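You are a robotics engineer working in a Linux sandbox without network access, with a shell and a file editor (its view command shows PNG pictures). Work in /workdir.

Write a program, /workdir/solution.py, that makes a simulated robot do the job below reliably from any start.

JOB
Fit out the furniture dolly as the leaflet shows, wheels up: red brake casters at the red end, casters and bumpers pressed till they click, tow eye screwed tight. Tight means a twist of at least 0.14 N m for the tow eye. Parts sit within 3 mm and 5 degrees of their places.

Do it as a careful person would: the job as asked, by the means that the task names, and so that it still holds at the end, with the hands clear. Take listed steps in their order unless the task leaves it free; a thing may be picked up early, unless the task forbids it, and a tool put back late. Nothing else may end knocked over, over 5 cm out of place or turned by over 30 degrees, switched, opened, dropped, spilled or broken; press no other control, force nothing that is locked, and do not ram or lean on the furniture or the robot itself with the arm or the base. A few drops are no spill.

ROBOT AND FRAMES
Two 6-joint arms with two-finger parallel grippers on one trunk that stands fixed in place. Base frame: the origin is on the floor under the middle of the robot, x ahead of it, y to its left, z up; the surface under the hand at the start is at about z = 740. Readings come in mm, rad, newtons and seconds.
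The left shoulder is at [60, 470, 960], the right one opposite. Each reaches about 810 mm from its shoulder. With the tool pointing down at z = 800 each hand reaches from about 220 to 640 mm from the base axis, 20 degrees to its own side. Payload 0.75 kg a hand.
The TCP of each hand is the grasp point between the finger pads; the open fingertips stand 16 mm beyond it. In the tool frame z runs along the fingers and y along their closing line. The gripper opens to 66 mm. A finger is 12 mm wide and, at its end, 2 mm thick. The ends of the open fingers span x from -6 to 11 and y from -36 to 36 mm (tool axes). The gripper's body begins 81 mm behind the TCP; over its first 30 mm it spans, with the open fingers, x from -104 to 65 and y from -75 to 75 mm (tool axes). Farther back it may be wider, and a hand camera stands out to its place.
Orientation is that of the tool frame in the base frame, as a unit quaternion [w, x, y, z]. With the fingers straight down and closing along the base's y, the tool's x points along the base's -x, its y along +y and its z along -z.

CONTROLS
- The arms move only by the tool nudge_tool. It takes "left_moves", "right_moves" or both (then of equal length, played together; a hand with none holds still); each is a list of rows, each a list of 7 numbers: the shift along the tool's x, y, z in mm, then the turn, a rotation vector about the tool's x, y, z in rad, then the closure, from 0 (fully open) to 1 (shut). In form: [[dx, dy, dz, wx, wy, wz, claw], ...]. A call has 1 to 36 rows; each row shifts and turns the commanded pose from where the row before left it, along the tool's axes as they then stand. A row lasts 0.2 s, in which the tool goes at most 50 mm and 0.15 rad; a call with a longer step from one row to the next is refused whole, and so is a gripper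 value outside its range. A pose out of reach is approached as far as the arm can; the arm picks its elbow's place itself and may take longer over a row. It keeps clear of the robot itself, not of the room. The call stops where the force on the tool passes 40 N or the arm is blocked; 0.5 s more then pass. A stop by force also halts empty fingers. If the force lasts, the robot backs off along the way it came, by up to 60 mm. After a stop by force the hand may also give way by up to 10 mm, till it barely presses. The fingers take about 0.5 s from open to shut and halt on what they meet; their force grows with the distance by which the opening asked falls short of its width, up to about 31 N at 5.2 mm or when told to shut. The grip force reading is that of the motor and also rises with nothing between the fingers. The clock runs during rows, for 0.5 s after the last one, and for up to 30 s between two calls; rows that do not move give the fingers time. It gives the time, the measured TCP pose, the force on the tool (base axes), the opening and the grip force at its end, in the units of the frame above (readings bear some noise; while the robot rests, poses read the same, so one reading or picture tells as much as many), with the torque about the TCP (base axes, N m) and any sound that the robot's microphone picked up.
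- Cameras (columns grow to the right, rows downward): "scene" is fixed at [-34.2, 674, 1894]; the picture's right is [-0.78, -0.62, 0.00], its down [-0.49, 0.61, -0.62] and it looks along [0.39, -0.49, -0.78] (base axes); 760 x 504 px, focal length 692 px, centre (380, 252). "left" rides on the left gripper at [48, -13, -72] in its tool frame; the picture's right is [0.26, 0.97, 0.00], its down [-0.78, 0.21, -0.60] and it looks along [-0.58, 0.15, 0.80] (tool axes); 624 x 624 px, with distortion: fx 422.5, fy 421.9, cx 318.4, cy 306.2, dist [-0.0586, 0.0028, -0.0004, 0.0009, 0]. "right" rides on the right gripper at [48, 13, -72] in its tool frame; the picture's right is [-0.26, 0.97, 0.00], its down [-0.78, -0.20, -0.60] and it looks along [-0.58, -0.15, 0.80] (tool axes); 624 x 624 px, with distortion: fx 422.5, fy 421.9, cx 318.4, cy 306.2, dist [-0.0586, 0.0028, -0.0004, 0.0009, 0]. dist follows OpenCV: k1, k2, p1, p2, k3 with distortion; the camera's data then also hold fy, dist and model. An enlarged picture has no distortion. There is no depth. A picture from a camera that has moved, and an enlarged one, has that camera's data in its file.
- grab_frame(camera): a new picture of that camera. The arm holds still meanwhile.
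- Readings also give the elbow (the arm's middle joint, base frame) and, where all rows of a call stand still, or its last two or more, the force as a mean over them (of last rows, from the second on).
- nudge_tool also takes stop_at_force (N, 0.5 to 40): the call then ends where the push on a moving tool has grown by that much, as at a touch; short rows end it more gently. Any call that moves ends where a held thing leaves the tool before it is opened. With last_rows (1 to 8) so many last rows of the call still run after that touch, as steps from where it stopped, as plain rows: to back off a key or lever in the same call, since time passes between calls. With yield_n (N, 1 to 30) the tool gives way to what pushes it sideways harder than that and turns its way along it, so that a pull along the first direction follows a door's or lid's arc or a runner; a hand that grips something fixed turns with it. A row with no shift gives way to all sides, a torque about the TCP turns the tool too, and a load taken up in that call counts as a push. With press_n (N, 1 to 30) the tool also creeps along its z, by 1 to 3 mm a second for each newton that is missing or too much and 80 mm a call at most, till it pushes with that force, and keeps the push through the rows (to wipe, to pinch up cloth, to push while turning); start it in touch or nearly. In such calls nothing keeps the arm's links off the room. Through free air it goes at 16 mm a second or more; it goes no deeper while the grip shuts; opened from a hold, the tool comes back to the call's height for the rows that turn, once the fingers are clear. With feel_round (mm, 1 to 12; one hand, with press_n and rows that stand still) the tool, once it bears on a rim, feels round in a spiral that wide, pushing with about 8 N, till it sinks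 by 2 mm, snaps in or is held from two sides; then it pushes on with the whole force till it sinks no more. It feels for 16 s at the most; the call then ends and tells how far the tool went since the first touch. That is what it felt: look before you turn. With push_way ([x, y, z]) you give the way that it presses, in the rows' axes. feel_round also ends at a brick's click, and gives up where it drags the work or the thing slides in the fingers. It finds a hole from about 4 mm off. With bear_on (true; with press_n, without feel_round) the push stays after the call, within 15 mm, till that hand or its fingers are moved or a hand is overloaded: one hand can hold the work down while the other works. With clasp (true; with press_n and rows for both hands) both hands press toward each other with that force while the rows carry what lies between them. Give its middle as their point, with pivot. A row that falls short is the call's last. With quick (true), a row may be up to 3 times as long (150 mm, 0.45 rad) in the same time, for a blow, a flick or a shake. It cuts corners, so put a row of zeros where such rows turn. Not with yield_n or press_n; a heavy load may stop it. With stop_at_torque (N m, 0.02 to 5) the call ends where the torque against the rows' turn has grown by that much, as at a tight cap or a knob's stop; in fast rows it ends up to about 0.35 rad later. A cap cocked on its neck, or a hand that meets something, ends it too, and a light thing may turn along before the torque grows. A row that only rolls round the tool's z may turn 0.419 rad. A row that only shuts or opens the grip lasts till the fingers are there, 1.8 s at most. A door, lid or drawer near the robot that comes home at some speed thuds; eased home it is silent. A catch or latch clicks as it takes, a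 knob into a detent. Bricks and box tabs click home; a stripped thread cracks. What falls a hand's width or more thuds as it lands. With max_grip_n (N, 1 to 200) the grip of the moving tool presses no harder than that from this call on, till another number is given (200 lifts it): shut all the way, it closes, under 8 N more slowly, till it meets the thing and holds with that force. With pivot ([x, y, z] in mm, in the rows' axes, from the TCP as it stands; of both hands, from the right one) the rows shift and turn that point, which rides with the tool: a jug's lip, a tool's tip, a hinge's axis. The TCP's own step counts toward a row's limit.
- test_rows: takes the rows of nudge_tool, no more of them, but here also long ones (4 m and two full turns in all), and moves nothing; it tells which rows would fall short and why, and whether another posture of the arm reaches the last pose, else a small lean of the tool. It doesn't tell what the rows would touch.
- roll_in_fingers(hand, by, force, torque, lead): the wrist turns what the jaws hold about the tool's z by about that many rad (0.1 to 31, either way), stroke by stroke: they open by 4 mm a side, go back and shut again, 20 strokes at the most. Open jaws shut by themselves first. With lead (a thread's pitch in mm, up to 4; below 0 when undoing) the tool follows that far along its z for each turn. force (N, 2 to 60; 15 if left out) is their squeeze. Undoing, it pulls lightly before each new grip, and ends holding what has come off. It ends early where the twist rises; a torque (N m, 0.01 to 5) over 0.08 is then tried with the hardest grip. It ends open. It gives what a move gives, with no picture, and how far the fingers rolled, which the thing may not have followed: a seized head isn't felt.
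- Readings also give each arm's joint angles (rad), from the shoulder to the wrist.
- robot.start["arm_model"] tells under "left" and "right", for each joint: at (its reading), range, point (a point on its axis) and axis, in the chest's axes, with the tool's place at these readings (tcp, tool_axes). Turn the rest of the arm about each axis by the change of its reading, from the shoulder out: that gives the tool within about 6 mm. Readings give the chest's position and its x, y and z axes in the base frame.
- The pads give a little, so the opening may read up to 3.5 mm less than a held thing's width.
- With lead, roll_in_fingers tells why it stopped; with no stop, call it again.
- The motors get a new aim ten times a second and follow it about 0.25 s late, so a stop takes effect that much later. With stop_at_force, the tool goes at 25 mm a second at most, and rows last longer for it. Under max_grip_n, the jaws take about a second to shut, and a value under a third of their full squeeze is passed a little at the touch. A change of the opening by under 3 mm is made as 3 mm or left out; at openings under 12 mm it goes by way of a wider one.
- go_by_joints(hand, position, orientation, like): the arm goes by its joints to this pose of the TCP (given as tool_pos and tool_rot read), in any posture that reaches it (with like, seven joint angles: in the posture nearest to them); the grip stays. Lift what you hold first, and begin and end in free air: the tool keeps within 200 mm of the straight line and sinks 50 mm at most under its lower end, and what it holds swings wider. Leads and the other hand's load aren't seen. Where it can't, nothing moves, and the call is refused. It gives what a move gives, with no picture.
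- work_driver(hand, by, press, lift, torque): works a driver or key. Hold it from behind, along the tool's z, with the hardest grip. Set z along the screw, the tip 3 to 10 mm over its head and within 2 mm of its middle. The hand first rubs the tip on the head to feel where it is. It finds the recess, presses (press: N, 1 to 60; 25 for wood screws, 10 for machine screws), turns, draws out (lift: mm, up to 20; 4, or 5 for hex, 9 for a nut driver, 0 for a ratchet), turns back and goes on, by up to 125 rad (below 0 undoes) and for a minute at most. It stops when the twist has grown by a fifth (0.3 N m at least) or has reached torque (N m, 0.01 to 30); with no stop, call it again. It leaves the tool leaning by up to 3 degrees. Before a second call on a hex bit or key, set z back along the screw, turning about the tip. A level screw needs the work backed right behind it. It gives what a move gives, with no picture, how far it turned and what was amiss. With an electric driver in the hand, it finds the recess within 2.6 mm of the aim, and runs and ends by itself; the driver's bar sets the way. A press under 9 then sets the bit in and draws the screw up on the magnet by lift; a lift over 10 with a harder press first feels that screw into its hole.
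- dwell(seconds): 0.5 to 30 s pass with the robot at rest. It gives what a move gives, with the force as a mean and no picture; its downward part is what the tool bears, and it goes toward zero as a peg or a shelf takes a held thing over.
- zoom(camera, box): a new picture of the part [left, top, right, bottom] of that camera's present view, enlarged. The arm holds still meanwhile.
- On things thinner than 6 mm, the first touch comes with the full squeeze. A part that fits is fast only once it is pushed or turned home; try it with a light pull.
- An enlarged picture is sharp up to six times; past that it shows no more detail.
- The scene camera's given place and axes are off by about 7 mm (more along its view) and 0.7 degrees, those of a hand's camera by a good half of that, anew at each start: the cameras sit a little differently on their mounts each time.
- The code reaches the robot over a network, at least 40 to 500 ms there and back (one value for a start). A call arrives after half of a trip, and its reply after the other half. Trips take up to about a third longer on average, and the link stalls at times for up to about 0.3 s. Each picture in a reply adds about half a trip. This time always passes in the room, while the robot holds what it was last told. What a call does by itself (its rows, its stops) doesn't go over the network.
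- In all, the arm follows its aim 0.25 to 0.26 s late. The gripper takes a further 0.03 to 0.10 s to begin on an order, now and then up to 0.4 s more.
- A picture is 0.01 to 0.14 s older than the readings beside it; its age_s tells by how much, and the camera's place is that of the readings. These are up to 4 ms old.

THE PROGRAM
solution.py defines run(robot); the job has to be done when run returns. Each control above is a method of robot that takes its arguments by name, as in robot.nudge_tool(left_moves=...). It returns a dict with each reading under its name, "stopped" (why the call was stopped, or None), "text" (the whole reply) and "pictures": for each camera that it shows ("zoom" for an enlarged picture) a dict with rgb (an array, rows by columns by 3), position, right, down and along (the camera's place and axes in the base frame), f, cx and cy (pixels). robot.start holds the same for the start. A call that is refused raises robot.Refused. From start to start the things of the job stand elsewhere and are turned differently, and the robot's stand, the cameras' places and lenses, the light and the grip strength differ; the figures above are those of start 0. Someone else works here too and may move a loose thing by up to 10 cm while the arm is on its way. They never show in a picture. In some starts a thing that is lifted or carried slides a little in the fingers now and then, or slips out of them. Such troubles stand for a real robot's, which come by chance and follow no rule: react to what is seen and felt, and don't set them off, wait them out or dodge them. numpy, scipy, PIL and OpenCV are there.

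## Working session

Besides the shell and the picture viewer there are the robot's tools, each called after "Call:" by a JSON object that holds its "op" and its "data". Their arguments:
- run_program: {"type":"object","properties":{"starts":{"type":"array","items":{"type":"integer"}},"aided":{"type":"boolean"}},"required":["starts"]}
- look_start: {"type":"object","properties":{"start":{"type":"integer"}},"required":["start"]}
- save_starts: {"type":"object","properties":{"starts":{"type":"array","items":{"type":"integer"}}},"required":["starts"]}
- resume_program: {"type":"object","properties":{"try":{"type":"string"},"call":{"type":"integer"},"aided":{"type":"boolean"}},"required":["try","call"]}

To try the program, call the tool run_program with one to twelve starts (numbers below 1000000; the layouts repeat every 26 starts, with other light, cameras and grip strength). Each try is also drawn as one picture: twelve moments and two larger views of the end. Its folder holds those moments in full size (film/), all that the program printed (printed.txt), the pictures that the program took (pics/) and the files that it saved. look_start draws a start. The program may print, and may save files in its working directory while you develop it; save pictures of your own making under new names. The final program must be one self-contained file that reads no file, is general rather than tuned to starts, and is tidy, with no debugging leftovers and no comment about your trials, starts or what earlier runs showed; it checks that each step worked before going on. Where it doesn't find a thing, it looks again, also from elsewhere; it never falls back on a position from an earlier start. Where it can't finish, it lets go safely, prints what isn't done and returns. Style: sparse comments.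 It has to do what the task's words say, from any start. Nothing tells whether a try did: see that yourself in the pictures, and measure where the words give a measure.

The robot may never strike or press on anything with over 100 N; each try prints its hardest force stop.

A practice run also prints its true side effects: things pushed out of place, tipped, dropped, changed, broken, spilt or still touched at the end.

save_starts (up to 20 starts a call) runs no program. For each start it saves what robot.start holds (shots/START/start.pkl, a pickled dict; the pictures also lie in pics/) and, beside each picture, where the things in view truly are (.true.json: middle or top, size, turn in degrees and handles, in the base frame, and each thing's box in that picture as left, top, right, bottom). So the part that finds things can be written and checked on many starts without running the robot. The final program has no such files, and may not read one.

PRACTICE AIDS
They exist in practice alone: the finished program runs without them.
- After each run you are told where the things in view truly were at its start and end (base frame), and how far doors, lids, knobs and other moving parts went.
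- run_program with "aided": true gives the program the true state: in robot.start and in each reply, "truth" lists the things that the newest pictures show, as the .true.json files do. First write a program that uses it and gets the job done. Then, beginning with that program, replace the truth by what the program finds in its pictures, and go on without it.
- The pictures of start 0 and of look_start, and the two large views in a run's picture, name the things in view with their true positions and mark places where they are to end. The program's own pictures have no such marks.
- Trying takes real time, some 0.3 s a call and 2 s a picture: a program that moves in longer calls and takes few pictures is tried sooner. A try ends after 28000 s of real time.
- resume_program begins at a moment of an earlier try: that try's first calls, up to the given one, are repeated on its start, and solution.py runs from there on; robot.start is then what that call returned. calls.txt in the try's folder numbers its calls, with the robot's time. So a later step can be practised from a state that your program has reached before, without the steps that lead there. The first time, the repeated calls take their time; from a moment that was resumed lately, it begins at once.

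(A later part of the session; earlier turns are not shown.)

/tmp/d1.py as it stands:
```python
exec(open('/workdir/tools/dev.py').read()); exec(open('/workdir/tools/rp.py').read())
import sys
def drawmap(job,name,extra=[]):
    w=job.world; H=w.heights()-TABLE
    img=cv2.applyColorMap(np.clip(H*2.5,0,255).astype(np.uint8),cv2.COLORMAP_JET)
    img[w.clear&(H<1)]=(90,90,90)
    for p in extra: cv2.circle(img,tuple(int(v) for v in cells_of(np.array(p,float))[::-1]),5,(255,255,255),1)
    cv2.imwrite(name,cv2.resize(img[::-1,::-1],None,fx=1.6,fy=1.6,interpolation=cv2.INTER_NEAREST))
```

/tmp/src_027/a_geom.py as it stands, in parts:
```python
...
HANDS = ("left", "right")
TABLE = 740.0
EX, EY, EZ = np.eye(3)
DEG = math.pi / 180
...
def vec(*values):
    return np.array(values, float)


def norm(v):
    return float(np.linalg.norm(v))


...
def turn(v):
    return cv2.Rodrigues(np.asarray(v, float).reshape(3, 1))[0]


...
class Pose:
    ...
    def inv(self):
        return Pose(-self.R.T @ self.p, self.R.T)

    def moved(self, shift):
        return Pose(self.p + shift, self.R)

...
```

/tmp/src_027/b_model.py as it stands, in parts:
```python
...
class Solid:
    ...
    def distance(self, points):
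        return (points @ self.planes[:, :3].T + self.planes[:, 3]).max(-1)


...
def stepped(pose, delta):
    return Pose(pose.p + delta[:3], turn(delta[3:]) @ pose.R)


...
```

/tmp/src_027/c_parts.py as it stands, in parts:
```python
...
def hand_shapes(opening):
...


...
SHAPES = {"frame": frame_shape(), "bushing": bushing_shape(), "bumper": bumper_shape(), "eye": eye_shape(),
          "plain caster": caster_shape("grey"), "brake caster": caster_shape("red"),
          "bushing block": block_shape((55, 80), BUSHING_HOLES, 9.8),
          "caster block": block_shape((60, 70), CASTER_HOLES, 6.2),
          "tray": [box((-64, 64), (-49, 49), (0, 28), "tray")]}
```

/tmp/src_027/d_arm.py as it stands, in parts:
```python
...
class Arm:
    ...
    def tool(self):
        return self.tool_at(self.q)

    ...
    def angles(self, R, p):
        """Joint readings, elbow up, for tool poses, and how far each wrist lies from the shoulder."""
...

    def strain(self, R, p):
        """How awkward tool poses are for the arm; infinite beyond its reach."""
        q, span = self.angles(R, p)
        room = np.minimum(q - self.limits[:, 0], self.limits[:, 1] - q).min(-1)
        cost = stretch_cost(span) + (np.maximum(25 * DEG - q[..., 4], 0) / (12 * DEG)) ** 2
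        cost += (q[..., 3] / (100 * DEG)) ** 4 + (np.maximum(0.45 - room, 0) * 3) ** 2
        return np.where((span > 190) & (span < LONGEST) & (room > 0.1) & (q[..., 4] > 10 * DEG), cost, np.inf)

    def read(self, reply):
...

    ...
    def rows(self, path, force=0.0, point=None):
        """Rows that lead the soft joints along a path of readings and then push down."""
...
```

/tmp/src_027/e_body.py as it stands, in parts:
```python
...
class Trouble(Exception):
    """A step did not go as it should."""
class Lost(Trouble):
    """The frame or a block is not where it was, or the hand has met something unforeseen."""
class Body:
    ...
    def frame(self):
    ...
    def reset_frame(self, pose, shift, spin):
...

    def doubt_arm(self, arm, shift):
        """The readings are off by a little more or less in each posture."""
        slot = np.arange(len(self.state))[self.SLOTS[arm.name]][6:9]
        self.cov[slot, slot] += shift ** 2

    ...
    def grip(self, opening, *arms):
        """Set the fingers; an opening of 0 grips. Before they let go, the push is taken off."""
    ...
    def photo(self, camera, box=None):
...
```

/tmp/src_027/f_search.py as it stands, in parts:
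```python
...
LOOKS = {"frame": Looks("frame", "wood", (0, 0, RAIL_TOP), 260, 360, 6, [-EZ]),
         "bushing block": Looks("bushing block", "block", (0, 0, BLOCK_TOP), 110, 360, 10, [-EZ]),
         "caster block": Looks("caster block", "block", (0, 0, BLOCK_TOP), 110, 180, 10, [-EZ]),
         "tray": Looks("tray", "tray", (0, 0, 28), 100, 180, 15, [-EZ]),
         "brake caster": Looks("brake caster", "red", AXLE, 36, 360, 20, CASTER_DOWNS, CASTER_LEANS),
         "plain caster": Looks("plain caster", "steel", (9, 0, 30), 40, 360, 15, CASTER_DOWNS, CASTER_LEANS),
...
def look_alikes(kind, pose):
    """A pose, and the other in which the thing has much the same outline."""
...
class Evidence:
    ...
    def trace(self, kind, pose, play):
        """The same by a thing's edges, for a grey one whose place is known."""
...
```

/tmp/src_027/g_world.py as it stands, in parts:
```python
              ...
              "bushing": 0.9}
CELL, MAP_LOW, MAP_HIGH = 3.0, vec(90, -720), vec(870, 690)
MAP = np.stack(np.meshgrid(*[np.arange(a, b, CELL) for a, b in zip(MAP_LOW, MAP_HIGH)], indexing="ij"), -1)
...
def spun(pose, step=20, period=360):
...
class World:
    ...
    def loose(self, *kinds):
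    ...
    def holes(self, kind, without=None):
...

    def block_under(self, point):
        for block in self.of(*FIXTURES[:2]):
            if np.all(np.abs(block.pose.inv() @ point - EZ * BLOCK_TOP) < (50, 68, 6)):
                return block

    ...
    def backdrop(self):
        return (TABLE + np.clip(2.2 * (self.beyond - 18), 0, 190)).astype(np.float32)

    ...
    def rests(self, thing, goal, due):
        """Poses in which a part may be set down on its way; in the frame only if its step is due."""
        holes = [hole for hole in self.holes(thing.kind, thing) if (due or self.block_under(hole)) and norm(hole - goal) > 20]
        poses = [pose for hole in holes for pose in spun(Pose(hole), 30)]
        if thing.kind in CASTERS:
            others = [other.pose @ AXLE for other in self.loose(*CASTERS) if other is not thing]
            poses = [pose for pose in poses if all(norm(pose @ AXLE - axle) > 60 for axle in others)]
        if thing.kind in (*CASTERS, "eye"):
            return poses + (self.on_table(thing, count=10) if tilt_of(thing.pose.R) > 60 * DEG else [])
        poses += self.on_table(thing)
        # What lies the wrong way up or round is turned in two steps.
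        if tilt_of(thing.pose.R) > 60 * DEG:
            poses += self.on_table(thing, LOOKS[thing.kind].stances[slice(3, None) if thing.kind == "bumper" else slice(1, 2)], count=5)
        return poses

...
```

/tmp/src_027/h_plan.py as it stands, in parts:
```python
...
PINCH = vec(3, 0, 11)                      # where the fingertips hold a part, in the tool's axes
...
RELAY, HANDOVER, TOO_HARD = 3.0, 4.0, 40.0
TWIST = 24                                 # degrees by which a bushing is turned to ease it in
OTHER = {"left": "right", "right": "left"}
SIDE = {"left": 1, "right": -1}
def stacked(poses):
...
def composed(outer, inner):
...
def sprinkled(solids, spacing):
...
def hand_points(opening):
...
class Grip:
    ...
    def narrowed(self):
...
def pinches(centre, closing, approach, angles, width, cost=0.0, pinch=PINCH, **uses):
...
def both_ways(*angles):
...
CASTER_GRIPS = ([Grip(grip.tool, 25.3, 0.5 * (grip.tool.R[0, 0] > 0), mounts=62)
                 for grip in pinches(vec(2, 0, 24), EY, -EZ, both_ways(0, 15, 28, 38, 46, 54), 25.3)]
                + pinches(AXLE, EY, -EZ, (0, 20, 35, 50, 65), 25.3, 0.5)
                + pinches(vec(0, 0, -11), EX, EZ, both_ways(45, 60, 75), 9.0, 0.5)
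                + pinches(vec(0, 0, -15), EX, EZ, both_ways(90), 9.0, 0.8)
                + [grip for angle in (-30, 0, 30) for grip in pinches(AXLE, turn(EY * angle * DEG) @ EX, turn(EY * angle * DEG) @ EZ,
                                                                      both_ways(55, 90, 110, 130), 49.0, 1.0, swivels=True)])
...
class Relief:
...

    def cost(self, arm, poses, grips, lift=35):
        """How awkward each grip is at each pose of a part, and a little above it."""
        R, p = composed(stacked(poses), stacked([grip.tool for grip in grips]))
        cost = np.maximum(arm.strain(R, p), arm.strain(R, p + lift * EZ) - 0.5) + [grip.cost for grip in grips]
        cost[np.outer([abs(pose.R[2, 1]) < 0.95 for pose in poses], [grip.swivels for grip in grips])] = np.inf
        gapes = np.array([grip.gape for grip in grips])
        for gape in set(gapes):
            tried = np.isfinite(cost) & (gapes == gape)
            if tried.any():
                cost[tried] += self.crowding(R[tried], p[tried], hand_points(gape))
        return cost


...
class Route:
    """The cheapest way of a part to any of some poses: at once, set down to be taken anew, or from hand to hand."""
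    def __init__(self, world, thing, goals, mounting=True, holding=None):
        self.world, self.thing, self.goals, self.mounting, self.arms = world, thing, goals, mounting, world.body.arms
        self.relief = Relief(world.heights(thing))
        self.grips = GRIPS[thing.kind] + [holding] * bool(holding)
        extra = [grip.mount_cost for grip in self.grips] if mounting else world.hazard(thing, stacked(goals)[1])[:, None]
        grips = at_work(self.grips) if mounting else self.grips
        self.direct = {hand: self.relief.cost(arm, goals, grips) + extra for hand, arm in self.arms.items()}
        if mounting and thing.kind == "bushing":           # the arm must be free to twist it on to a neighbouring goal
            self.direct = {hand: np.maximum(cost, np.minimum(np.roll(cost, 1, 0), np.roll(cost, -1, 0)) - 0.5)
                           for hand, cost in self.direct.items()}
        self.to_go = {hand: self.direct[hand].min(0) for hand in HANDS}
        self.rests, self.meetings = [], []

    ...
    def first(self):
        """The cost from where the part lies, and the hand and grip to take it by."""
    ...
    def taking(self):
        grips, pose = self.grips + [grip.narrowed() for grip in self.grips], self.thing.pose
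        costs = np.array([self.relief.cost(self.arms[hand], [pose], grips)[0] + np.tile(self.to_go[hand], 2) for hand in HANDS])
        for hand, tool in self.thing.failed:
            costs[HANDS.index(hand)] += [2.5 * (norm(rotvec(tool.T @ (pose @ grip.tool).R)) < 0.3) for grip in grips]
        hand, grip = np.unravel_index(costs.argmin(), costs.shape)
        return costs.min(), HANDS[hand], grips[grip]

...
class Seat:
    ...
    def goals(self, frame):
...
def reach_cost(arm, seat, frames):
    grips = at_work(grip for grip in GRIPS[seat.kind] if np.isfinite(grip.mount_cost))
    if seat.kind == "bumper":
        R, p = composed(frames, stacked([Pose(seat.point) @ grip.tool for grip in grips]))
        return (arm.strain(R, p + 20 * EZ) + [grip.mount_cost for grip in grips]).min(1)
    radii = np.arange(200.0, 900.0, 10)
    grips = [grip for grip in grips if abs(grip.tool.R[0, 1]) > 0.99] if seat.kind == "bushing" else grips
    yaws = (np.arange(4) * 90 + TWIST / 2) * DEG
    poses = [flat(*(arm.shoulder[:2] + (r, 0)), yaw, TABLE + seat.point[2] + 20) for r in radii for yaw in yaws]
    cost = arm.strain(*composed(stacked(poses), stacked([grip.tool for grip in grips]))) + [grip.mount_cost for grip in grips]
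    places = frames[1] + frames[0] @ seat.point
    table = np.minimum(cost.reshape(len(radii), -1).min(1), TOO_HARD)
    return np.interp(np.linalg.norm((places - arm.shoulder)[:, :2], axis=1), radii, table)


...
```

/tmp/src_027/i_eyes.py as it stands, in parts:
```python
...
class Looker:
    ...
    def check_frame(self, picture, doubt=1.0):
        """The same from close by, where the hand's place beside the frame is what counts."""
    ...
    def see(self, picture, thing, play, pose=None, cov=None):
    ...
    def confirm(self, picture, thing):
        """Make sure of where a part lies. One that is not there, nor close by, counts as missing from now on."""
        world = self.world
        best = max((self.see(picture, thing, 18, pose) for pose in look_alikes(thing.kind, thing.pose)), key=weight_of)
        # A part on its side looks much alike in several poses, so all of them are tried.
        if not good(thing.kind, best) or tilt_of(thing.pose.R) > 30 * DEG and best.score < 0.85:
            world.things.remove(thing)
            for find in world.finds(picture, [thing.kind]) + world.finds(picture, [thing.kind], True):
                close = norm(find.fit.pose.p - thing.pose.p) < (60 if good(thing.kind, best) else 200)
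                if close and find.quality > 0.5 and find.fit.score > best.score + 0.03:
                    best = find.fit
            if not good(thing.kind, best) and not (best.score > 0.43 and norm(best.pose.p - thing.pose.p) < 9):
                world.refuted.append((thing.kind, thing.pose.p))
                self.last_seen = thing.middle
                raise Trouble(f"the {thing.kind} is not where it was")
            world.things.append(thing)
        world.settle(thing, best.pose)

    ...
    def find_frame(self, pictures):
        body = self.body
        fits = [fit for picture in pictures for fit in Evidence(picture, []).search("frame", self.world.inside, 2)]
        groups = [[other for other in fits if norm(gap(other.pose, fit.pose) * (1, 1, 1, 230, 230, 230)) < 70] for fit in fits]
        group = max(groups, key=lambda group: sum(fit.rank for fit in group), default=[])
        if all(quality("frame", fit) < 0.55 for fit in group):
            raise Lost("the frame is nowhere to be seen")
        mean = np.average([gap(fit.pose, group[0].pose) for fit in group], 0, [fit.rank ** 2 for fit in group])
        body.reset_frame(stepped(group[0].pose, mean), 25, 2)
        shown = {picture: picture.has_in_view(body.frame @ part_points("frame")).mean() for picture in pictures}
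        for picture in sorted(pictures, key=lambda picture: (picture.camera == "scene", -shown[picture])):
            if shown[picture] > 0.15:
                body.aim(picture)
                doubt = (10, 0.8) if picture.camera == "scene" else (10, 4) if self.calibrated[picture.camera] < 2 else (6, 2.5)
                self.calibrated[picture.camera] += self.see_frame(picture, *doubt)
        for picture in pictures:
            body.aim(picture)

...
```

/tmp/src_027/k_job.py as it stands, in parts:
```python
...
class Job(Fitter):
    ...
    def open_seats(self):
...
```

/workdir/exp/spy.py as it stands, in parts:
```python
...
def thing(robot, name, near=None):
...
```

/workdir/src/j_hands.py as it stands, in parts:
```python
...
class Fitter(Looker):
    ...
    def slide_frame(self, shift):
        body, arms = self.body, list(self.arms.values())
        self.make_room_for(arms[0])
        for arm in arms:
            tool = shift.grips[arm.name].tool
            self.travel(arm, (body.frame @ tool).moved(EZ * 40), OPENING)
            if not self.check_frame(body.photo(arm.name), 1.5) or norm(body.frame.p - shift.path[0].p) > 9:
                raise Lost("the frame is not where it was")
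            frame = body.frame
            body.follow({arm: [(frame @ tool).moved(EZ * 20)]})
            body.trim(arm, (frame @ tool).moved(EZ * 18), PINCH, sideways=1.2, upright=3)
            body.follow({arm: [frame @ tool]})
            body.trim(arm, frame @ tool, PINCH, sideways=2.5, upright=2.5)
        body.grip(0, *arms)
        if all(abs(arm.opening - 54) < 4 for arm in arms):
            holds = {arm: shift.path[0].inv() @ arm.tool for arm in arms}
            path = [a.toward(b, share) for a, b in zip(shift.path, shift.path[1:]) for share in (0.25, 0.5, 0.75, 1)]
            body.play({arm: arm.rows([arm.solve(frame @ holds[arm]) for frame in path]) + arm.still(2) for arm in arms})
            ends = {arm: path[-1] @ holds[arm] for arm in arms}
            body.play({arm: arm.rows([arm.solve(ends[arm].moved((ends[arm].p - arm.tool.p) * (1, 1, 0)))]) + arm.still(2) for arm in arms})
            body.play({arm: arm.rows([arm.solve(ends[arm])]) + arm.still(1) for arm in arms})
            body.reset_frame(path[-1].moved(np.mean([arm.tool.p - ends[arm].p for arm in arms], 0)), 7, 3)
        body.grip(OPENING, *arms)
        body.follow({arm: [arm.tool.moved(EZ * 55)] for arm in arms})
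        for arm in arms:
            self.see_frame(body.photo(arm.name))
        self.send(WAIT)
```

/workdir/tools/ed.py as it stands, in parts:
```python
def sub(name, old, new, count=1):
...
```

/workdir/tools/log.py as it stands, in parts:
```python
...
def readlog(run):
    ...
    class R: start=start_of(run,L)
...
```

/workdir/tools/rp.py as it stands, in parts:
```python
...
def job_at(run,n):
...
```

View /tmp/a.png

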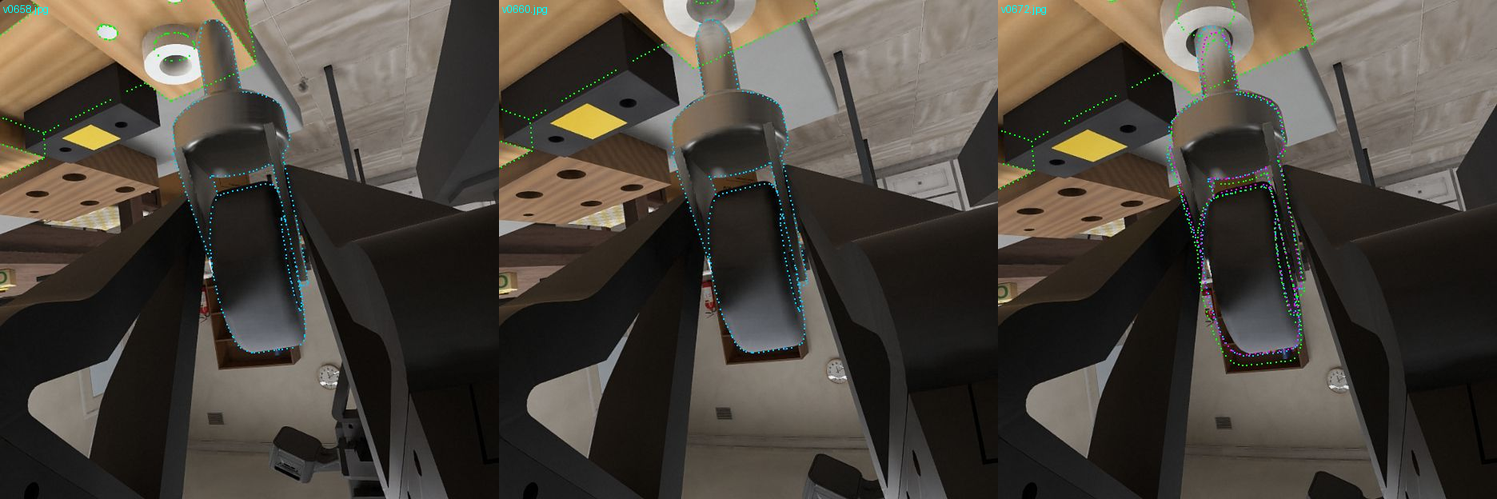

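```bash
cd /workdir
tr() { awk -v a=$2 -v b=$3 '$1>=a && $1<=b' runs/028_start$1/trace.txt; }; tr 23 262 470 | grep -E "slide_frame|\. frame|!!|find_frame" | cut -c1-150 | awk '/slide_frame|!!|find_frame/{print prev; print; c=2; next} c>0{print; c--} {prev=$0}' | head -40
cat > /tmp/d8.py <<'E'
exec(open('/workdir/tools/dev.py').read()); exec(open('/workdir/tools/rp.py').read())
pts=np.concatenate(hand_points(66)); rows=[]
for f in sorted(glob.glob('/workdir/runs/02[01268]_*/trace.txt')):
    run=f.split('/')[-2]; L=readlog(run)
    for n,(c,k,d) in enumerate(L):
        if c!='nudge_tool': continue
        for hand in HANDS:
            if hand+'_moves' not in k: continue
            w,x,y,z=d[hand+'_tool_rot']; R=Rotation.from_quat([x,y,z,w]).as_matrix(); T=Pose(d[hand+'_tool_pos'],R); wr=T.p-199.7*R[:,2]
            if wr[0]>215 or wr[1]*SIDE[hand]>250: continue
            bad=any(x.startswith(hand+' hand out') and 'meet' in str(d[x]) for x in d)
            P=T@pts; m=P[P[:,0].argmin()]
            rows.append((bad,run,n,hand,(wr*(1,SIDE[hand],1)).round(),(m*(1,SIDE[hand],1)).round(),np.round(d[hand+'_elbow']),[str(d[x])[:140] for x in d if x.startswith(hand+' hand out')]))
seen=set()
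for r in rows:
    key=(r[0],r[1],*(r[4]//25))
    if key not in seen and (r[0] or r[4][0]<185 and r[4][2]<1040): print(*r)
    seen.add(key)
E
python3 /tmp/d8.py | cut -c1-260 | head -50
```

```text
 264  552    . frame 0.96/759 moved [-0.4  1.   1.1] 0deg true[-14, -2, -1]/0
 264  552   find_frame  = None
 264  552    . frame 0.96/759 moved [-0.4  1.   1.1] 0deg true[-14, -2, -1]/0
 272  591    !! Trouble grasp the bushing is not between the fingers
 264  552    . frame 0.96/759 moved [-0.4  1.   1.1] 0deg true[-14, -2, -1]/0
 276  600    !! Trouble grasp the bushing is not where it was
 264  552    . frame 0.96/759 moved [-0.4  1.   1.1] 0deg true[-14, -2, -1]/0
 315  672   slide_frame (502,134,0|98/0)->(427,149,0|84/0)['(73,-82,-696|0/148)', '(-73,82,-696|180/148)']
 317  678    . frame 0.70/155 moved [-21.6   2.2   0.2] 1deg true[7, -4, 0]/0
 317  678    . frame 0.70/155 moved [-21.6   2.2   0.2] 1deg true[7, -4, 0]/0
 317  678   !! Lost slide_frame the frame is not where it was
 361  761    . frame 0.90/768 moved [-13.6  -2.    2.2] 0deg true[2, 1, -2]/0
 361  761    . frame 0.93/674 moved [-0.5 -1.3  1.1] 0deg true[2, 2, -1]/0
 361  761    . frame 0.95/749 moved [-0.5  0.8  0.7] 0deg true[-13, -1, -1]/0
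 361  761   find_frame  = None
 361  761    . frame 0.95/749 moved [-0.5  0.8  0.7] 0deg true[-13, -1, -1]/0
 363  784   slide_frame (501,134,0|98/0)->(426,149,0|84/0)['(73,-82,-696|0/148)', '(-73,82,-696|180/148)']
 366  794    . frame 0.26/102 moved [-18.2 -14.6   7.5] 1deg true[5, 14, -8]/0
 366  794    . frame 0.49/114 moved [-20.3   8.9   4.7] 1deg true[7, -9, -5]/0
 366  794    . frame 0.49/114 moved [-20.3   8.9   4.7] 1deg true[7, -9, -5]/0
 366  794   !! Lost slide_frame the frame is not where it was
 410  876    . frame 0.90/760 moved [-11.4  -2.4   0.6] 1deg true[0, 2, -1]/0
 410  876    . frame 0.94/707 moved [ 0.2 -0.1  0.4] 0deg true[-1, 2, 0]/0
 410  876    . frame 0.95/750 moved [-0.4  1.1  1. ] 0deg true[-12, -2, -1]/0
 410  876   find_frame  = None
 410  876    . frame 0.95/750 moved [-0.4  1.1  1. ] 0deg true[-12, -2, -1]/0
 412  900   slide_frame (501,133,0|98/0)->(426,148,0|84/0)['(73,-82,-696|0/148)', '(-73,82,-696|180/148)']
 415  910    . frame 0.00/0 moved [0. 0. 0.] 0deg true[-13, 0, 0]/0
 415  910    . frame 0.68/160 moved [-15.2   1.    0.3] 1deg true[2, -2, 0]/0
 415  910    . frame 0.68/160 moved [-15.2   1.    0.3] 1deg true[2, -2, 0]/0
 415  910   !! Lost slide_frame the frame is not where it was
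 459  994    . frame 0.92/777 moved [-9.3 -2.1  1.9] 1deg true[-2, 2, -2]/0
 459  994    . frame 0.94/727 moved [-0.7 -1.4  1.4] 0deg true[-1, 2, -1]/0
 459  994    . frame 0.96/753 moved [-0.3  0.8  0.7] 0deg true[-12, -1, -1]/0
 459  994   find_frame  = None
 459  994    . frame 0.96/753 moved [-0.3  0.8  0.7] 0deg true[-12, -1, -1]/0
 461 1020   slide_frame (500,133,0|98/0)->(425,148,0|84/0)['(76,-82,-697|180/164)', '(-73,82,-696|180/148)']
 464 1030    . frame 1.00/535 moved [-11.8  -2.3   0.8] 1deg true[0, 2, -1]/0
 469 1040    . frame 0.48/277 moved [-6.9  7.7 -3.7] 1deg true[-1, -7, 4]/0
False 021_start105 482 left [ 168.  -29. 1024.] [ 119.  -13. 1019.] [ 111.  237. 1151.] []
False 021_start105 486 left [168. -31. 998.] [119. -15. 994.] [ 112.  228. 1139.] []
False 021_start105 493 left [158.  21. 990.] [117. -11. 985.] [ 107.  254. 1172.] []
False 021_start105 497 left [158.  23. 973.] [117.  -8. 968.] [ 109.  248. 1165.] []
True 021_start105 498 left [158.  23. 973.] [117.  -8. 967.] [ 109.  248. 1165.] ["row 1 (row 1: the arm would meet the robot's body; short by 4.0 mm and 0.0 rad)"]
False 021_start105 504 left [ 143.   19. 1036.] [ 101.  -12. 1031.] [  96.  272. 1190.] []
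False 021_start109 317 right [168.  38. 980.] [122.  53. 961.] [ 113. -259. 1175.] []
False 021_start109 319 right [169.  70. 956.] [122.  86. 939.] [ 116. -264. 1179.] []
False 021_start109 323 right [167.  69. 941.] [121.  85. 924.] [ 117. -256. 1171.] []
False 021_start109 328 right [167.  69. 922.] [121.  85. 905.] [ 120. -246. 1160.] []
False 021_start116 315 left [181. -69. 987.] [131. -81. 981.] [ 120.  203. 1097.] []
False 021_start116 317 left [183. -67. 974.] [133. -79. 968.] [ 121.  201. 1093.] []
False 021_start116 320 left [ 172.  -65. 1014.] [ 122.  -77. 1008.] [ 114.  212. 1115.] []
False 021_start116 355 left [ 133.   95. 1030.] [  96.  130. 1023.] [  89.  320. 1225.] []
False 021_start116 357 left [ 175.  133. 1001.] [137.  98. 997.] [ 110.  323. 1224.] []
False 021_start116 359 left [ 170.  131. 1001.] [132.  96. 996.] [ 108.  322. 1223.] []
False 021_start116 361 left [172. 130. 992.] [134. 165. 986.] [ 111.  316. 1219.] []
False 021_start116 366 left [175. 130. 974.] [137.  95. 971.] [ 116.  305. 1211.] []
False 021_start116 367 left [174. 130. 973.] [136. 165. 968.] [ 116.  304. 1211.] []
False 022_start108 382 left [167.  28. 999.] [116.  31. 988.] [ 110.  262. 1178.] []
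False 022_start108 388 left [169.  30. 972.] [118.  33. 962.] [ 114.  251. 1167.] []
False 022_start111 442 left [ 182.  -41. 1014.] [ 133.  -52. 1001.] [ 118.  226. 1135.] []
False 022_start111 447 left [179. -45. 995.] [131. -56. 981.] [ 118.  219. 1125.] []
False 022_start111 456 left [ 173.  -51. 1019.] [ 124.  -61. 1005.] [ 114.  222. 1130.] []
False 026_start121 506 right [ 184.  -22. 1030.] [ 137.   -1. 1022.] [ 117. -242. 1156.] []
False 026_start39 336 left [ 81.  -8. 981.] [ 42. -37. 965.] [  71.  236. 1156.] []
False 026_start39 338 left [120. -45. 964.] [ 80. -74. 949.] [  90.  210. 1119.] []
True 026_start39 342 left [119. -45. 962.] [ 79. -74. 946.] [  90.  210. 1118.] ["row 6 (row 6: the arm would meet the robot's body; short by 3.0 mm and 0.0 rad)"]
False 026_start39 348 left [118. -45. 980.] [ 78. -75. 965.] [  89.  215. 1127.] []
False 026_start39 498 left [ 120.  -47. 1008.] [ 80. -77. 994.] [  89.  222. 1137.] []
True 026_start92 226 right [188. -18. 971.] [105. -42. 885.] [ 124. -226. 1132.] ["row 24 (row 24: the arm would meet the robot's body; short by 7.0 mm and 0.017 rad)"]
False 026_start95 529 right [ 144.  -24. 1037.] [ 104.    7. 1027.] [  98. -245. 1163.] []
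False 026_start95 531 right [ 184.  -25. 1015.] [ 143.    6. 1005.] [ 118. -236. 1148.] []
False 026_start95 534 right [ 184.  -26. 1014.] [ 143.    5. 1005.] [ 119. -235. 1147.] []
False 026_start95 536 right [184. -26. 995.] [144.   5. 986.] [ 120. -229. 1139.] []
False 026_start95 542 right [ 172.  -25. 1022.] [ 132.    6. 1013.] [ 113. -238. 1152.] []
True 028_start25 138 left [173.   6. 980.] [139.  41. 964.] [ 116.  242. 1156.] ["row 6 (row 6: the arm would meet the robot's body; short by 3.0 mm and 0.0 rad)"]
False 028_start25 145 left [173.   7. 978.] [139.  43. 962.] [ 116.  242. 1156.] []
False 028_start25 195 left [157.   6. 897.] [125.  42. 876.] [ 114.  211. 1113.] []
True 028_start25 197 left [158.   8. 894.] [127.  44. 871.] [ 115.  210. 1112.] ["row 3 (row 3: the arm would meet the robot's body; short by 3.0 mm and 0.0 rad)"]
False 028_start25 203 left [159.   7. 928.] [128.  41. 905.] [ 113.  222. 1131.] []
```

View /workdir/start0/pics/000_scene.png

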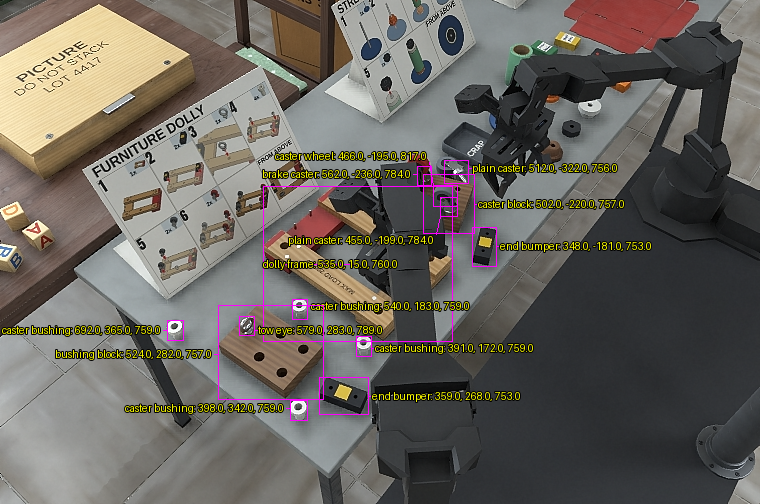

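```bash
cd /workdir; cat > /tmp/d8.py <<'E'
exec(open('/workdir/tools/dev.py').read()); exec(open('/workdir/tools/rp.py').read())
pts=np.concatenate(hand_points(40)); rows=[]
for f in sorted(glob.glob('/workdir/runs/02[01268]_*/trace.txt')):
    run=f.split('/')[-2]; L=readlog(run); blocked=-9
    for n,(c,k,d) in enumerate(L):
        if c!='nudge_tool': continue
        for hand in HANDS:
            if hand+'_moves' not in k: continue
            w,x,y,z=d[hand+'_tool_rot']; R=Rotation.from_quat([x,y,z,w]).as_matrix(); T=Pose(d[hand+'_tool_pos'],R)
            bad=any(x.startswith(hand+' hand out') and 'meet' in str(d[x]) for x in d)
            if bad: blocked=n
            P=T@pts
            if P[:,0].min()>260 or (not bad and n-blocked<8): continue
            rows.append((bad,run,n,[P[P[:,0]<X][:,2].min(initial=2000) for X in range(160,261,10)]))
print(list(range(160,261,10)))
B=np.array([r[3] for r in rows if r[0]]); G=np.array([r[3] for r in rows if not r[0]])
print(np.unique(B.round(-0)//4*4,axis=0).astype(int)); print('free'); print(np.sort(G,0)[[0,2,5,10,30,100]].round().astype(int))
E
python3 /tmp/d8.py;  awk '$1>=222 && $1<=264' runs/028_start23/trace.txt | grep "\. frame" | cut -c1-100; grep -A2 "^ *65 .* left \[" runs/028_start23/trace.txt | cut -c1-200
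```

```text
[160, 170, 180, 190, 200, 210, 220, 230, 240, 250, 260]
[[832 820 820 820 820 820 820 820 820 820 812]
 [832 824 820 820 820 820 820 820 820 820 812]
 [832 824 820 820 820 820 820 820 820 820 816]
 [832 832 820 804 792 784 772 760 760 760 760]
 [832 832 820 804 804 792 772 772 760 760 760]
 [836 824 820 820 820 820 820 820 820 820 812]
 [836 824 820 820 820 820 820 820 820 820 816]
 [836 824 824 824 824 824 816 808 800 792 780]
 [836 824 824 824 824 824 824 824 824 820 812]
 [836 824 824 824 824 824 824 824 824 820 816]
 [856 856 840 840 824 824 824 824 824 824 824]
 [856 856 844 844 832 832 788 780 780 768 768]
 [856 856 844 844 832 832 788 780 780 772 772]
 [860 860 844 844 828 828 828 828 828 828 828]]
free
[[833 823 823 811 801 799 784 772 765 755 744]
 [835 825 825 815 803 800 784 773 765 755 745]
 [835 826 826 824 805 802 787 773 767 756 746]
 [838 830 828 825 815 802 787 775 768 758 748]
 [857 841 837 830 824 814 796 784 772 768 760]
 [946 904 877 850 840 831 823 809 792 783 774]]
 264  552    . frame 0.88/761 moved [-16.4  -0.8   1.4] 0deg true[8, -2, -1]/0
 264  552    . frame 0.94/699 moved [-1.2 -1.5  1. ] 0deg true[9, 0, -1]/0
 264  552    . frame 0.94/797 moved [-0.7 -0.1  0.1] 0deg true[10, -1, 0]/0
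 264  552    . frame 0.89/508 moved [ 0.5  2.  -0.2] 1deg true[9, -3, 0]/0
 264  552    . frame 0.88/469 moved [-0.3 -0.1 -0.3] 0deg true[9, -1, 0]/0
 264  552    . frame 0.90/460 moved [ 4.  -1.8  0.1] 0deg true[5, 1, 0]/0
 264  552    . frame 0.96/604 moved [-0.6  0.2 -0.4] 0deg true[8, 0, 0]/0
 264  552    . frame 0.75/450 moved [-2.   0.3  2.8] 2deg true[9, 1, -3]/0
 264  552    . frame 0.86/457 moved [-2.3  1.6  0.1] 2deg true[9, -1, 0]/0
 264  552    . frame 0.88/257 moved [-0.9  1.   2.5] 1deg true[8, -1, -2]/0
 264  552    . frame 0.99/249 moved [0.8 0.3 0.4] 0deg true[6, 0, 0]/0
 264  552    . frame 0.98/339 moved [-0.8 -0.8  2. ] 1deg true[8, 1, -2]/0
 264  552    . frame 0.88/162 moved [-2.2 -1.8  0.2] 1deg true[9, 2, 0]/0
 264  552    . frame 0.95/213 moved [ 0.3 -0.5  0.9] 0deg true[7, 1, -1]/0
 264  552    . frame 0.99/278 moved [1.3 0.8 1.1] 0deg true[6, 0, -1]/0
 264  552    . frame 0.88/443 moved [19.5  8.3  7. ] 1deg true[-13, -8, -7]/0
 264  552    . frame 0.96/820 moved [0.3 3.  2.8] 0deg true[-14, -4, -3]/0
 264  552    . frame 0.96/759 moved [-0.4  1.   1.1] 0deg true[-14, -2, -1]/0
  65  168  left [ 0.5  0.3 -0.1 -2.7  3.2 -0.8] [-0.5 -3.  -0.3 -0.6  0.8  2.2] [-0.2 -0.   0.1]
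  65  168  right [ 1.2  0.2 -0.4 -3.3  0.5 -3.9] [-6.4  2.1 -2.8 -1.4 -1.5 -0.7] [ 0.1 -0.3 -0.3]
  65  168  === fill bumper cpu 243
```

```bash
cd /workdir; cat > /tmp/e1.py <<'E'
exec(open('/workdir/tools/ed.py').read())
sub('d_arm.py','''    def strain(self, R, p):
        """How awkward tool poses are for the arm; infinite beyond its reach."""''','''    def strain(self, R, p, margin=0.1):
        """How awkward tool poses are for the arm; infinite beyond its reach, or with less than a margin to a joint's end."""''')
sub('d_arm.py','(room > 0.1)','(room > margin)')
sub('h_plan.py','''    def cost(self, arm, poses, grips, lift=35):''','''    def cost(self, arm, poses, grips, lift=35, margin=0.1, care=1):''')
sub('h_plan.py','''np.maximum(arm.strain(R, p), arm.strain(R, p + lift * EZ) - 0.5) + [grip.cost for grip in grips]''','''care * np.maximum(arm.strain(R, p, margin), arm.strain(R, p + lift * EZ, margin) - 0.5) + [grip.cost for grip in grips]''')
sub('h_plan.py','''        self.direct = {hand: self.relief.cost(arm, goals, grips) + extra for hand, arm in self.arms.items()}''',
'''        care = CARE.get(thing.kind, 1) if mounting else 1
        self.direct = {hand: self.relief.cost(arm, goals, grips, care=care) + extra for hand, arm in self.arms.items()}''')
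sub('h_plan.py','''TWIST = 24 ''','''CARE = {"eye": 7, "plain caster": 1.5, "brake caster": 1.5}       # a stretched arm is too unsteady for fine work
TWIST = 24 ''')
sub('h_plan.py','''    cost = arm.strain(*composed(stacked(poses), stacked([grip.tool for grip in grips]))) + [grip.mount_cost for grip in grips]
''','''    cost = arm.strain(*composed(stacked(poses), stacked([grip.tool for grip in grips]))) * CARE.get(seat.kind, 1)
    cost += [grip.mount_cost for grip in grips]
''')
sub('h_plan.py','''        grips, pose = self.grips + [grip.narrowed() for grip in self.grips], self.thing.pose
        costs = np.array([self.relief.cost(self.arms[hand], [pose], grips)[0] + np.tile(self.to_go[hand], 2) for hand in HANDS])''',
'''        grips, pose = self.grips + [grip.narrowed() for grip in self.grips], self.world.borne_up(self.thing)
        costs = np.array([self.relief.cost(self.arms[hand], [pose], grips, margin=0.04)[0] + np.tile(self.to_go[hand], 2) for hand in HANDS])''')
sub('h_plan.py','''                + pinches(vec(0, 0, -15), EX, EZ, both_ways(90), 9.0, 0.8)
''','''                + [grip for roll in (-22, 0, 22) for z, angle, cost in ((-15, 90, 0.8), (-21, 110, 1.6)) for grip in
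                   pinches(EZ * z, turn(EZ * roll * DEG) @ EX, EZ, both_ways(angle), 9.0, cost + abs(roll) / 25)]
''')
sub('g_world.py','''    def block_under(self, point):''','''    def borne_up(self, thing):
        """A thing's pose, raised by as much as it was seen to be sunk into its hole or the table."""
        pose = thing.pose
        depths = [hole[2] - pose.p[2] for hole in self.holes(thing.kind, thing) if norm(pose.p - hole) < 7]
        return pose.moved(EZ * max(0, TABLE - (pose @ LOOKS[thing.kind].corners)[:, 2].min(), *depths))

    def block_under(self, point):''')
sub('g_world.py','''        return (TABLE + np.clip(2.2 * (self.beyond - 18), 0, 190)).astype(np.float32)''',
'''        return np.where(MAP[..., 0] < DECK[0], DECK[1], TABLE + np.clip(2.2 * (self.beyond - 18), 0, 190)).astype(np.float32)''')
sub('g_world.py','''CELL, MAP_LOW''','''DECK = 200.0, 834.0                        # the front and the top of the robot's own deck
CELL, MAP_LOW''')
sub('g_world.py','''        poses = [pose for hole in holes for pose in spun(Pose(hole), 30)]
''','''        poses = [pose for hole in holes for pose in spun(Pose(hole), 30) if thing.kind != "bushing" or norm(hole - thing.pose.p) > 10]
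''')
sub('i_eyes.py','''                if close and find.quality > 0.5 and find.fit.score > best.score + 0.03:
                    best = find.fit
''','''                if close and find.quality > 0.5 and find.fit.score > best.score + 0.03:
                    twins = [self.see(picture, thing, 9, pose) for pose in look_alikes(thing.kind, find.fit.pose)[1:]]
                    best = max(find.fit, *twins, find.fit, key=weight_of)
''')
sub('i_eyes.py','''        body.reset_frame(stepped(group[0].pose, mean), 25, 2)
''','''        body.reset_frame(stepped(group[0].pose, mean), 25, 2)
        body.doubt_scene()
''')
sub('e_body.py','''    def doubt_arm(self, arm, shift):''','''    def doubt_scene(self):
        slot = self.SLOTS["scene"]
        self.cov[slot, slot] += np.diag(self.SCENE_DOUBT ** 2)

    def doubt_arm(self, arm, shift):''')
sub('j_hands.py','''            if not self.check_frame(body.photo(arm.name), 1.5) or norm(body.frame.p - shift.path[0].p) > 9:
                raise Lost("the frame is not where it was")
''','''            if not self.check_frame(body.photo(arm.name), 1.5):
                raise Lost("the frame is not where it was")
            if norm(body.frame.p - shift.path[0].p) > 9:
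                raise Trouble("the frame has moved")
''')
E
python3 /tmp/e1.py; sed -i 's/best = max(find.fit, \*twins, find.fit, key=weight_of)/best = max([find.fit] + twins, key=weight_of)/' src/i_eyes.py
cat > /tmp/r1.py <<'E'
exec(open('/tmp/d1.py').read())
for run,n,kind in (('028_start25',401,'bushing'),('028_start21',1098,'brake caster')):
    job=job_at(run,n); w=job.world
    th=w.loose(kind)[0]; seat=[s for s in job.open_seats() if s.kind==kind][0]
    r=Route(w,th,seat.goals(job.body.frame)); c,h,g=r.first(); T=th.pose@g.tool; q,span=job.arms[h].angles(T.R,T.p)
    print(run,c,h,g.width,g.gape,g.cost,(g.tool@PINCH).round(),T.R[:,2].round(2),(q/DEG).round(),span)
# own collisions of the caster grips
P=sprinkled(SHAPES['brake caster'],1.5)
for k,g in enumerate(CASTER_GRIPS):
    if g.width==9: print(k,(g.tool@PINCH).round(),g.tool.R[:,2].round(2),[ round(min(s.distance(g.tool.inv()@P[P[:,2]>-0.1]).min() for s in hand_shapes(o)),1) for o in (9,20,33)])
E
python3 /tmp/r1.py
```

```text
028_start25 inf left 26.5 50 0.0 [0. 0. 6.] [ 0.01 -0.78 -0.62] [ 23.  79.  20.  54.  66. -83.] 650.6849164289337
028_start21 12.625601220243869 right 9.0 20 3.18 [  0.   0. -15.] [ 0.17  0.44 -0.88] [  28.   61.   52.   29.   48. -143.] 569.6397269349359
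32 [  0.   0. -11.] [0.   0.97 0.26] [np.float64(4.2), np.float64(4.2), np.float64(4.2)]
33 [  0.   0. -11.] [0.   0.97 0.26] [np.float64(3.9), np.float64(4.1), np.float64(4.6)]
34 [  0.   0. -11.] [0.   0.87 0.5 ] [np.float64(3.4), np.float64(3.9), np.float64(3.3)]
35 [  0.   0. -11.] [0.   0.87 0.5 ] [np.float64(4.1), np.float64(4.1), np.float64(4.1)]
36 [  0.   0. -11.] [0.   0.71 0.71] [np.float64(3.1), np.float64(3.6), np.float64(2.9)]
37 [  0.   0. -11.] [0.   0.71 0.71] [np.float64(3.5), np.float64(3.7), np.float64(3.7)]
38 [  0.   0. -11.] [ 0.   -0.71  0.71] [np.float64(3.5), np.float64(3.7), np.float64(3.7)]
39 [  0.   0. -11.] [ 0.   -0.71  0.71] [np.float64(3.1), np.float64(3.6), np.float64(2.9)]
40 [  0.   0. -11.] [ 0.   -0.87  0.5 ] [np.float64(4.1), np.float64(4.1), np.float64(4.1)]
41 [  0.   0. -11.] [ 0.   -0.87  0.5 ] [np.float64(3.4), np.float64(3.9), np.float64(3.3)]
42 [  0.   0. -11.] [ 0.   -0.97  0.26] [np.float64(3.9), np.float64(4.1), np.float64(4.6)]
43 [  0.   0. -11.] [ 0.   -0.97  0.26] [np.float64(4.2), np.float64(4.2), np.float64(4.2)]
44 [  0.   0. -15.] [ 0.37  0.93 -0.  ] [np.float64(4.2), np.float64(4.6), np.float64(6.0)]
45 [  0.   0. -15.] [ 0.37  0.93 -0.  ] [np.float64(3.6), np.float64(4.3), np.float64(5.9)]
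46 [  0.   0. -15.] [-0.37 -0.93 -0.  ] [np.float64(3.6), np.float64(4.3), np.float64(5.9)]
47 [  0.   0. -15.] [-0.37 -0.93 -0.  ] [np.float64(4.2), np.float64(4.6), np.float64(6.0)]
48 [  0.   0. -21.] [ 0.35  0.87 -0.34] [np.float64(2.9), np.float64(4.3), np.float64(6.7)]
49 [  0.   0. -21.] [ 0.35  0.87 -0.34] [np.float64(2.0), np.float64(3.3), np.float64(5.7)]
50 [  0.   0. -21.] [-0.35 -0.87 -0.34] [np.float64(2.0), np.float64(3.3), np.float64(3.6)]
51 [  0.   0. -21.] [-0.35 -0.87 -0.34] [np.float64(2.9), np.float64(4.3), np.float64(6.7)]
52 [  0.   0. -15.] [0. 1. 0.] [np.float64(4.2), np.float64(4.7), np.float64(6.0)]
53 [  0.   0. -15.] [0. 1. 0.] [np.float64(3.6), np.float64(4.3), np.float64(6.0)]
54 [  0.   0. -15.] [ 0. -1.  0.] [np.float64(3.6), np.float64(4.3), np.float64(6.0)]
55 [  0.   0. -15.] [ 0. -1.  0.] [np.float64(4.2), np.float64(4.7), np.float64(6.0)]
56 [  0.   0. -21.] [ 0.    0.94 -0.34] [np.float64(3.0), np.float64(4.4), np.float64(6.7)]
57 [  0.   0. -21.] [ 0.    0.94 -0.34] [np.float64(2.0), np.float64(3.4), np.float64(5.8)]
58 [  0.   0. -21.] [ 0.   -0.94 -0.34] [np.float64(2.0), np.float64(3.4), np.float64(5.8)]
59 [  0.   0. -21.] [ 0.   -0.94 -0.34] [np.float64(3.0), np.float64(4.4), np.float64(6.7)]
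60 [  0.   0. -15.] [-0.37  0.93 -0.  ] [np.float64(4.2), np.float64(4.6), np.float64(6.0)]
61 [  0.   0. -15.] [-0.37  0.93 -0.  ] [np.float64(3.6), np.float64(4.3), np.float64(5.9)]
62 [  0.   0. -15.] [ 0.37 -0.93 -0.  ] [np.float64(3.6), np.float64(4.3), np.float64(5.9)]
63 [  0.   0. -15.] [ 0.37 -0.93 -0.  ] [np.float64(4.2), np.float64(4.6), np.float64(6.0)]
64 [  0.   0. -21.] [-0.35  0.87 -0.34] [np.float64(2.9), np.float64(4.3), np.float64(6.7)]
65 [  0.   0. -21.] [-0.35  0.87 -0.34] [np.float64(2.0), np.float64(3.3), np.float64(3.6)]
66 [  0.   0. -21.] [ 0.35 -0.87 -0.34] [np.float64(2.0), np.float64(3.3), np.float64(5.7)]
67 [  0.   0. -21.] [ 0.35 -0.87 -0.34] [np.float64(2.9), np.float64(4.3), np.float64(6.7)]
```

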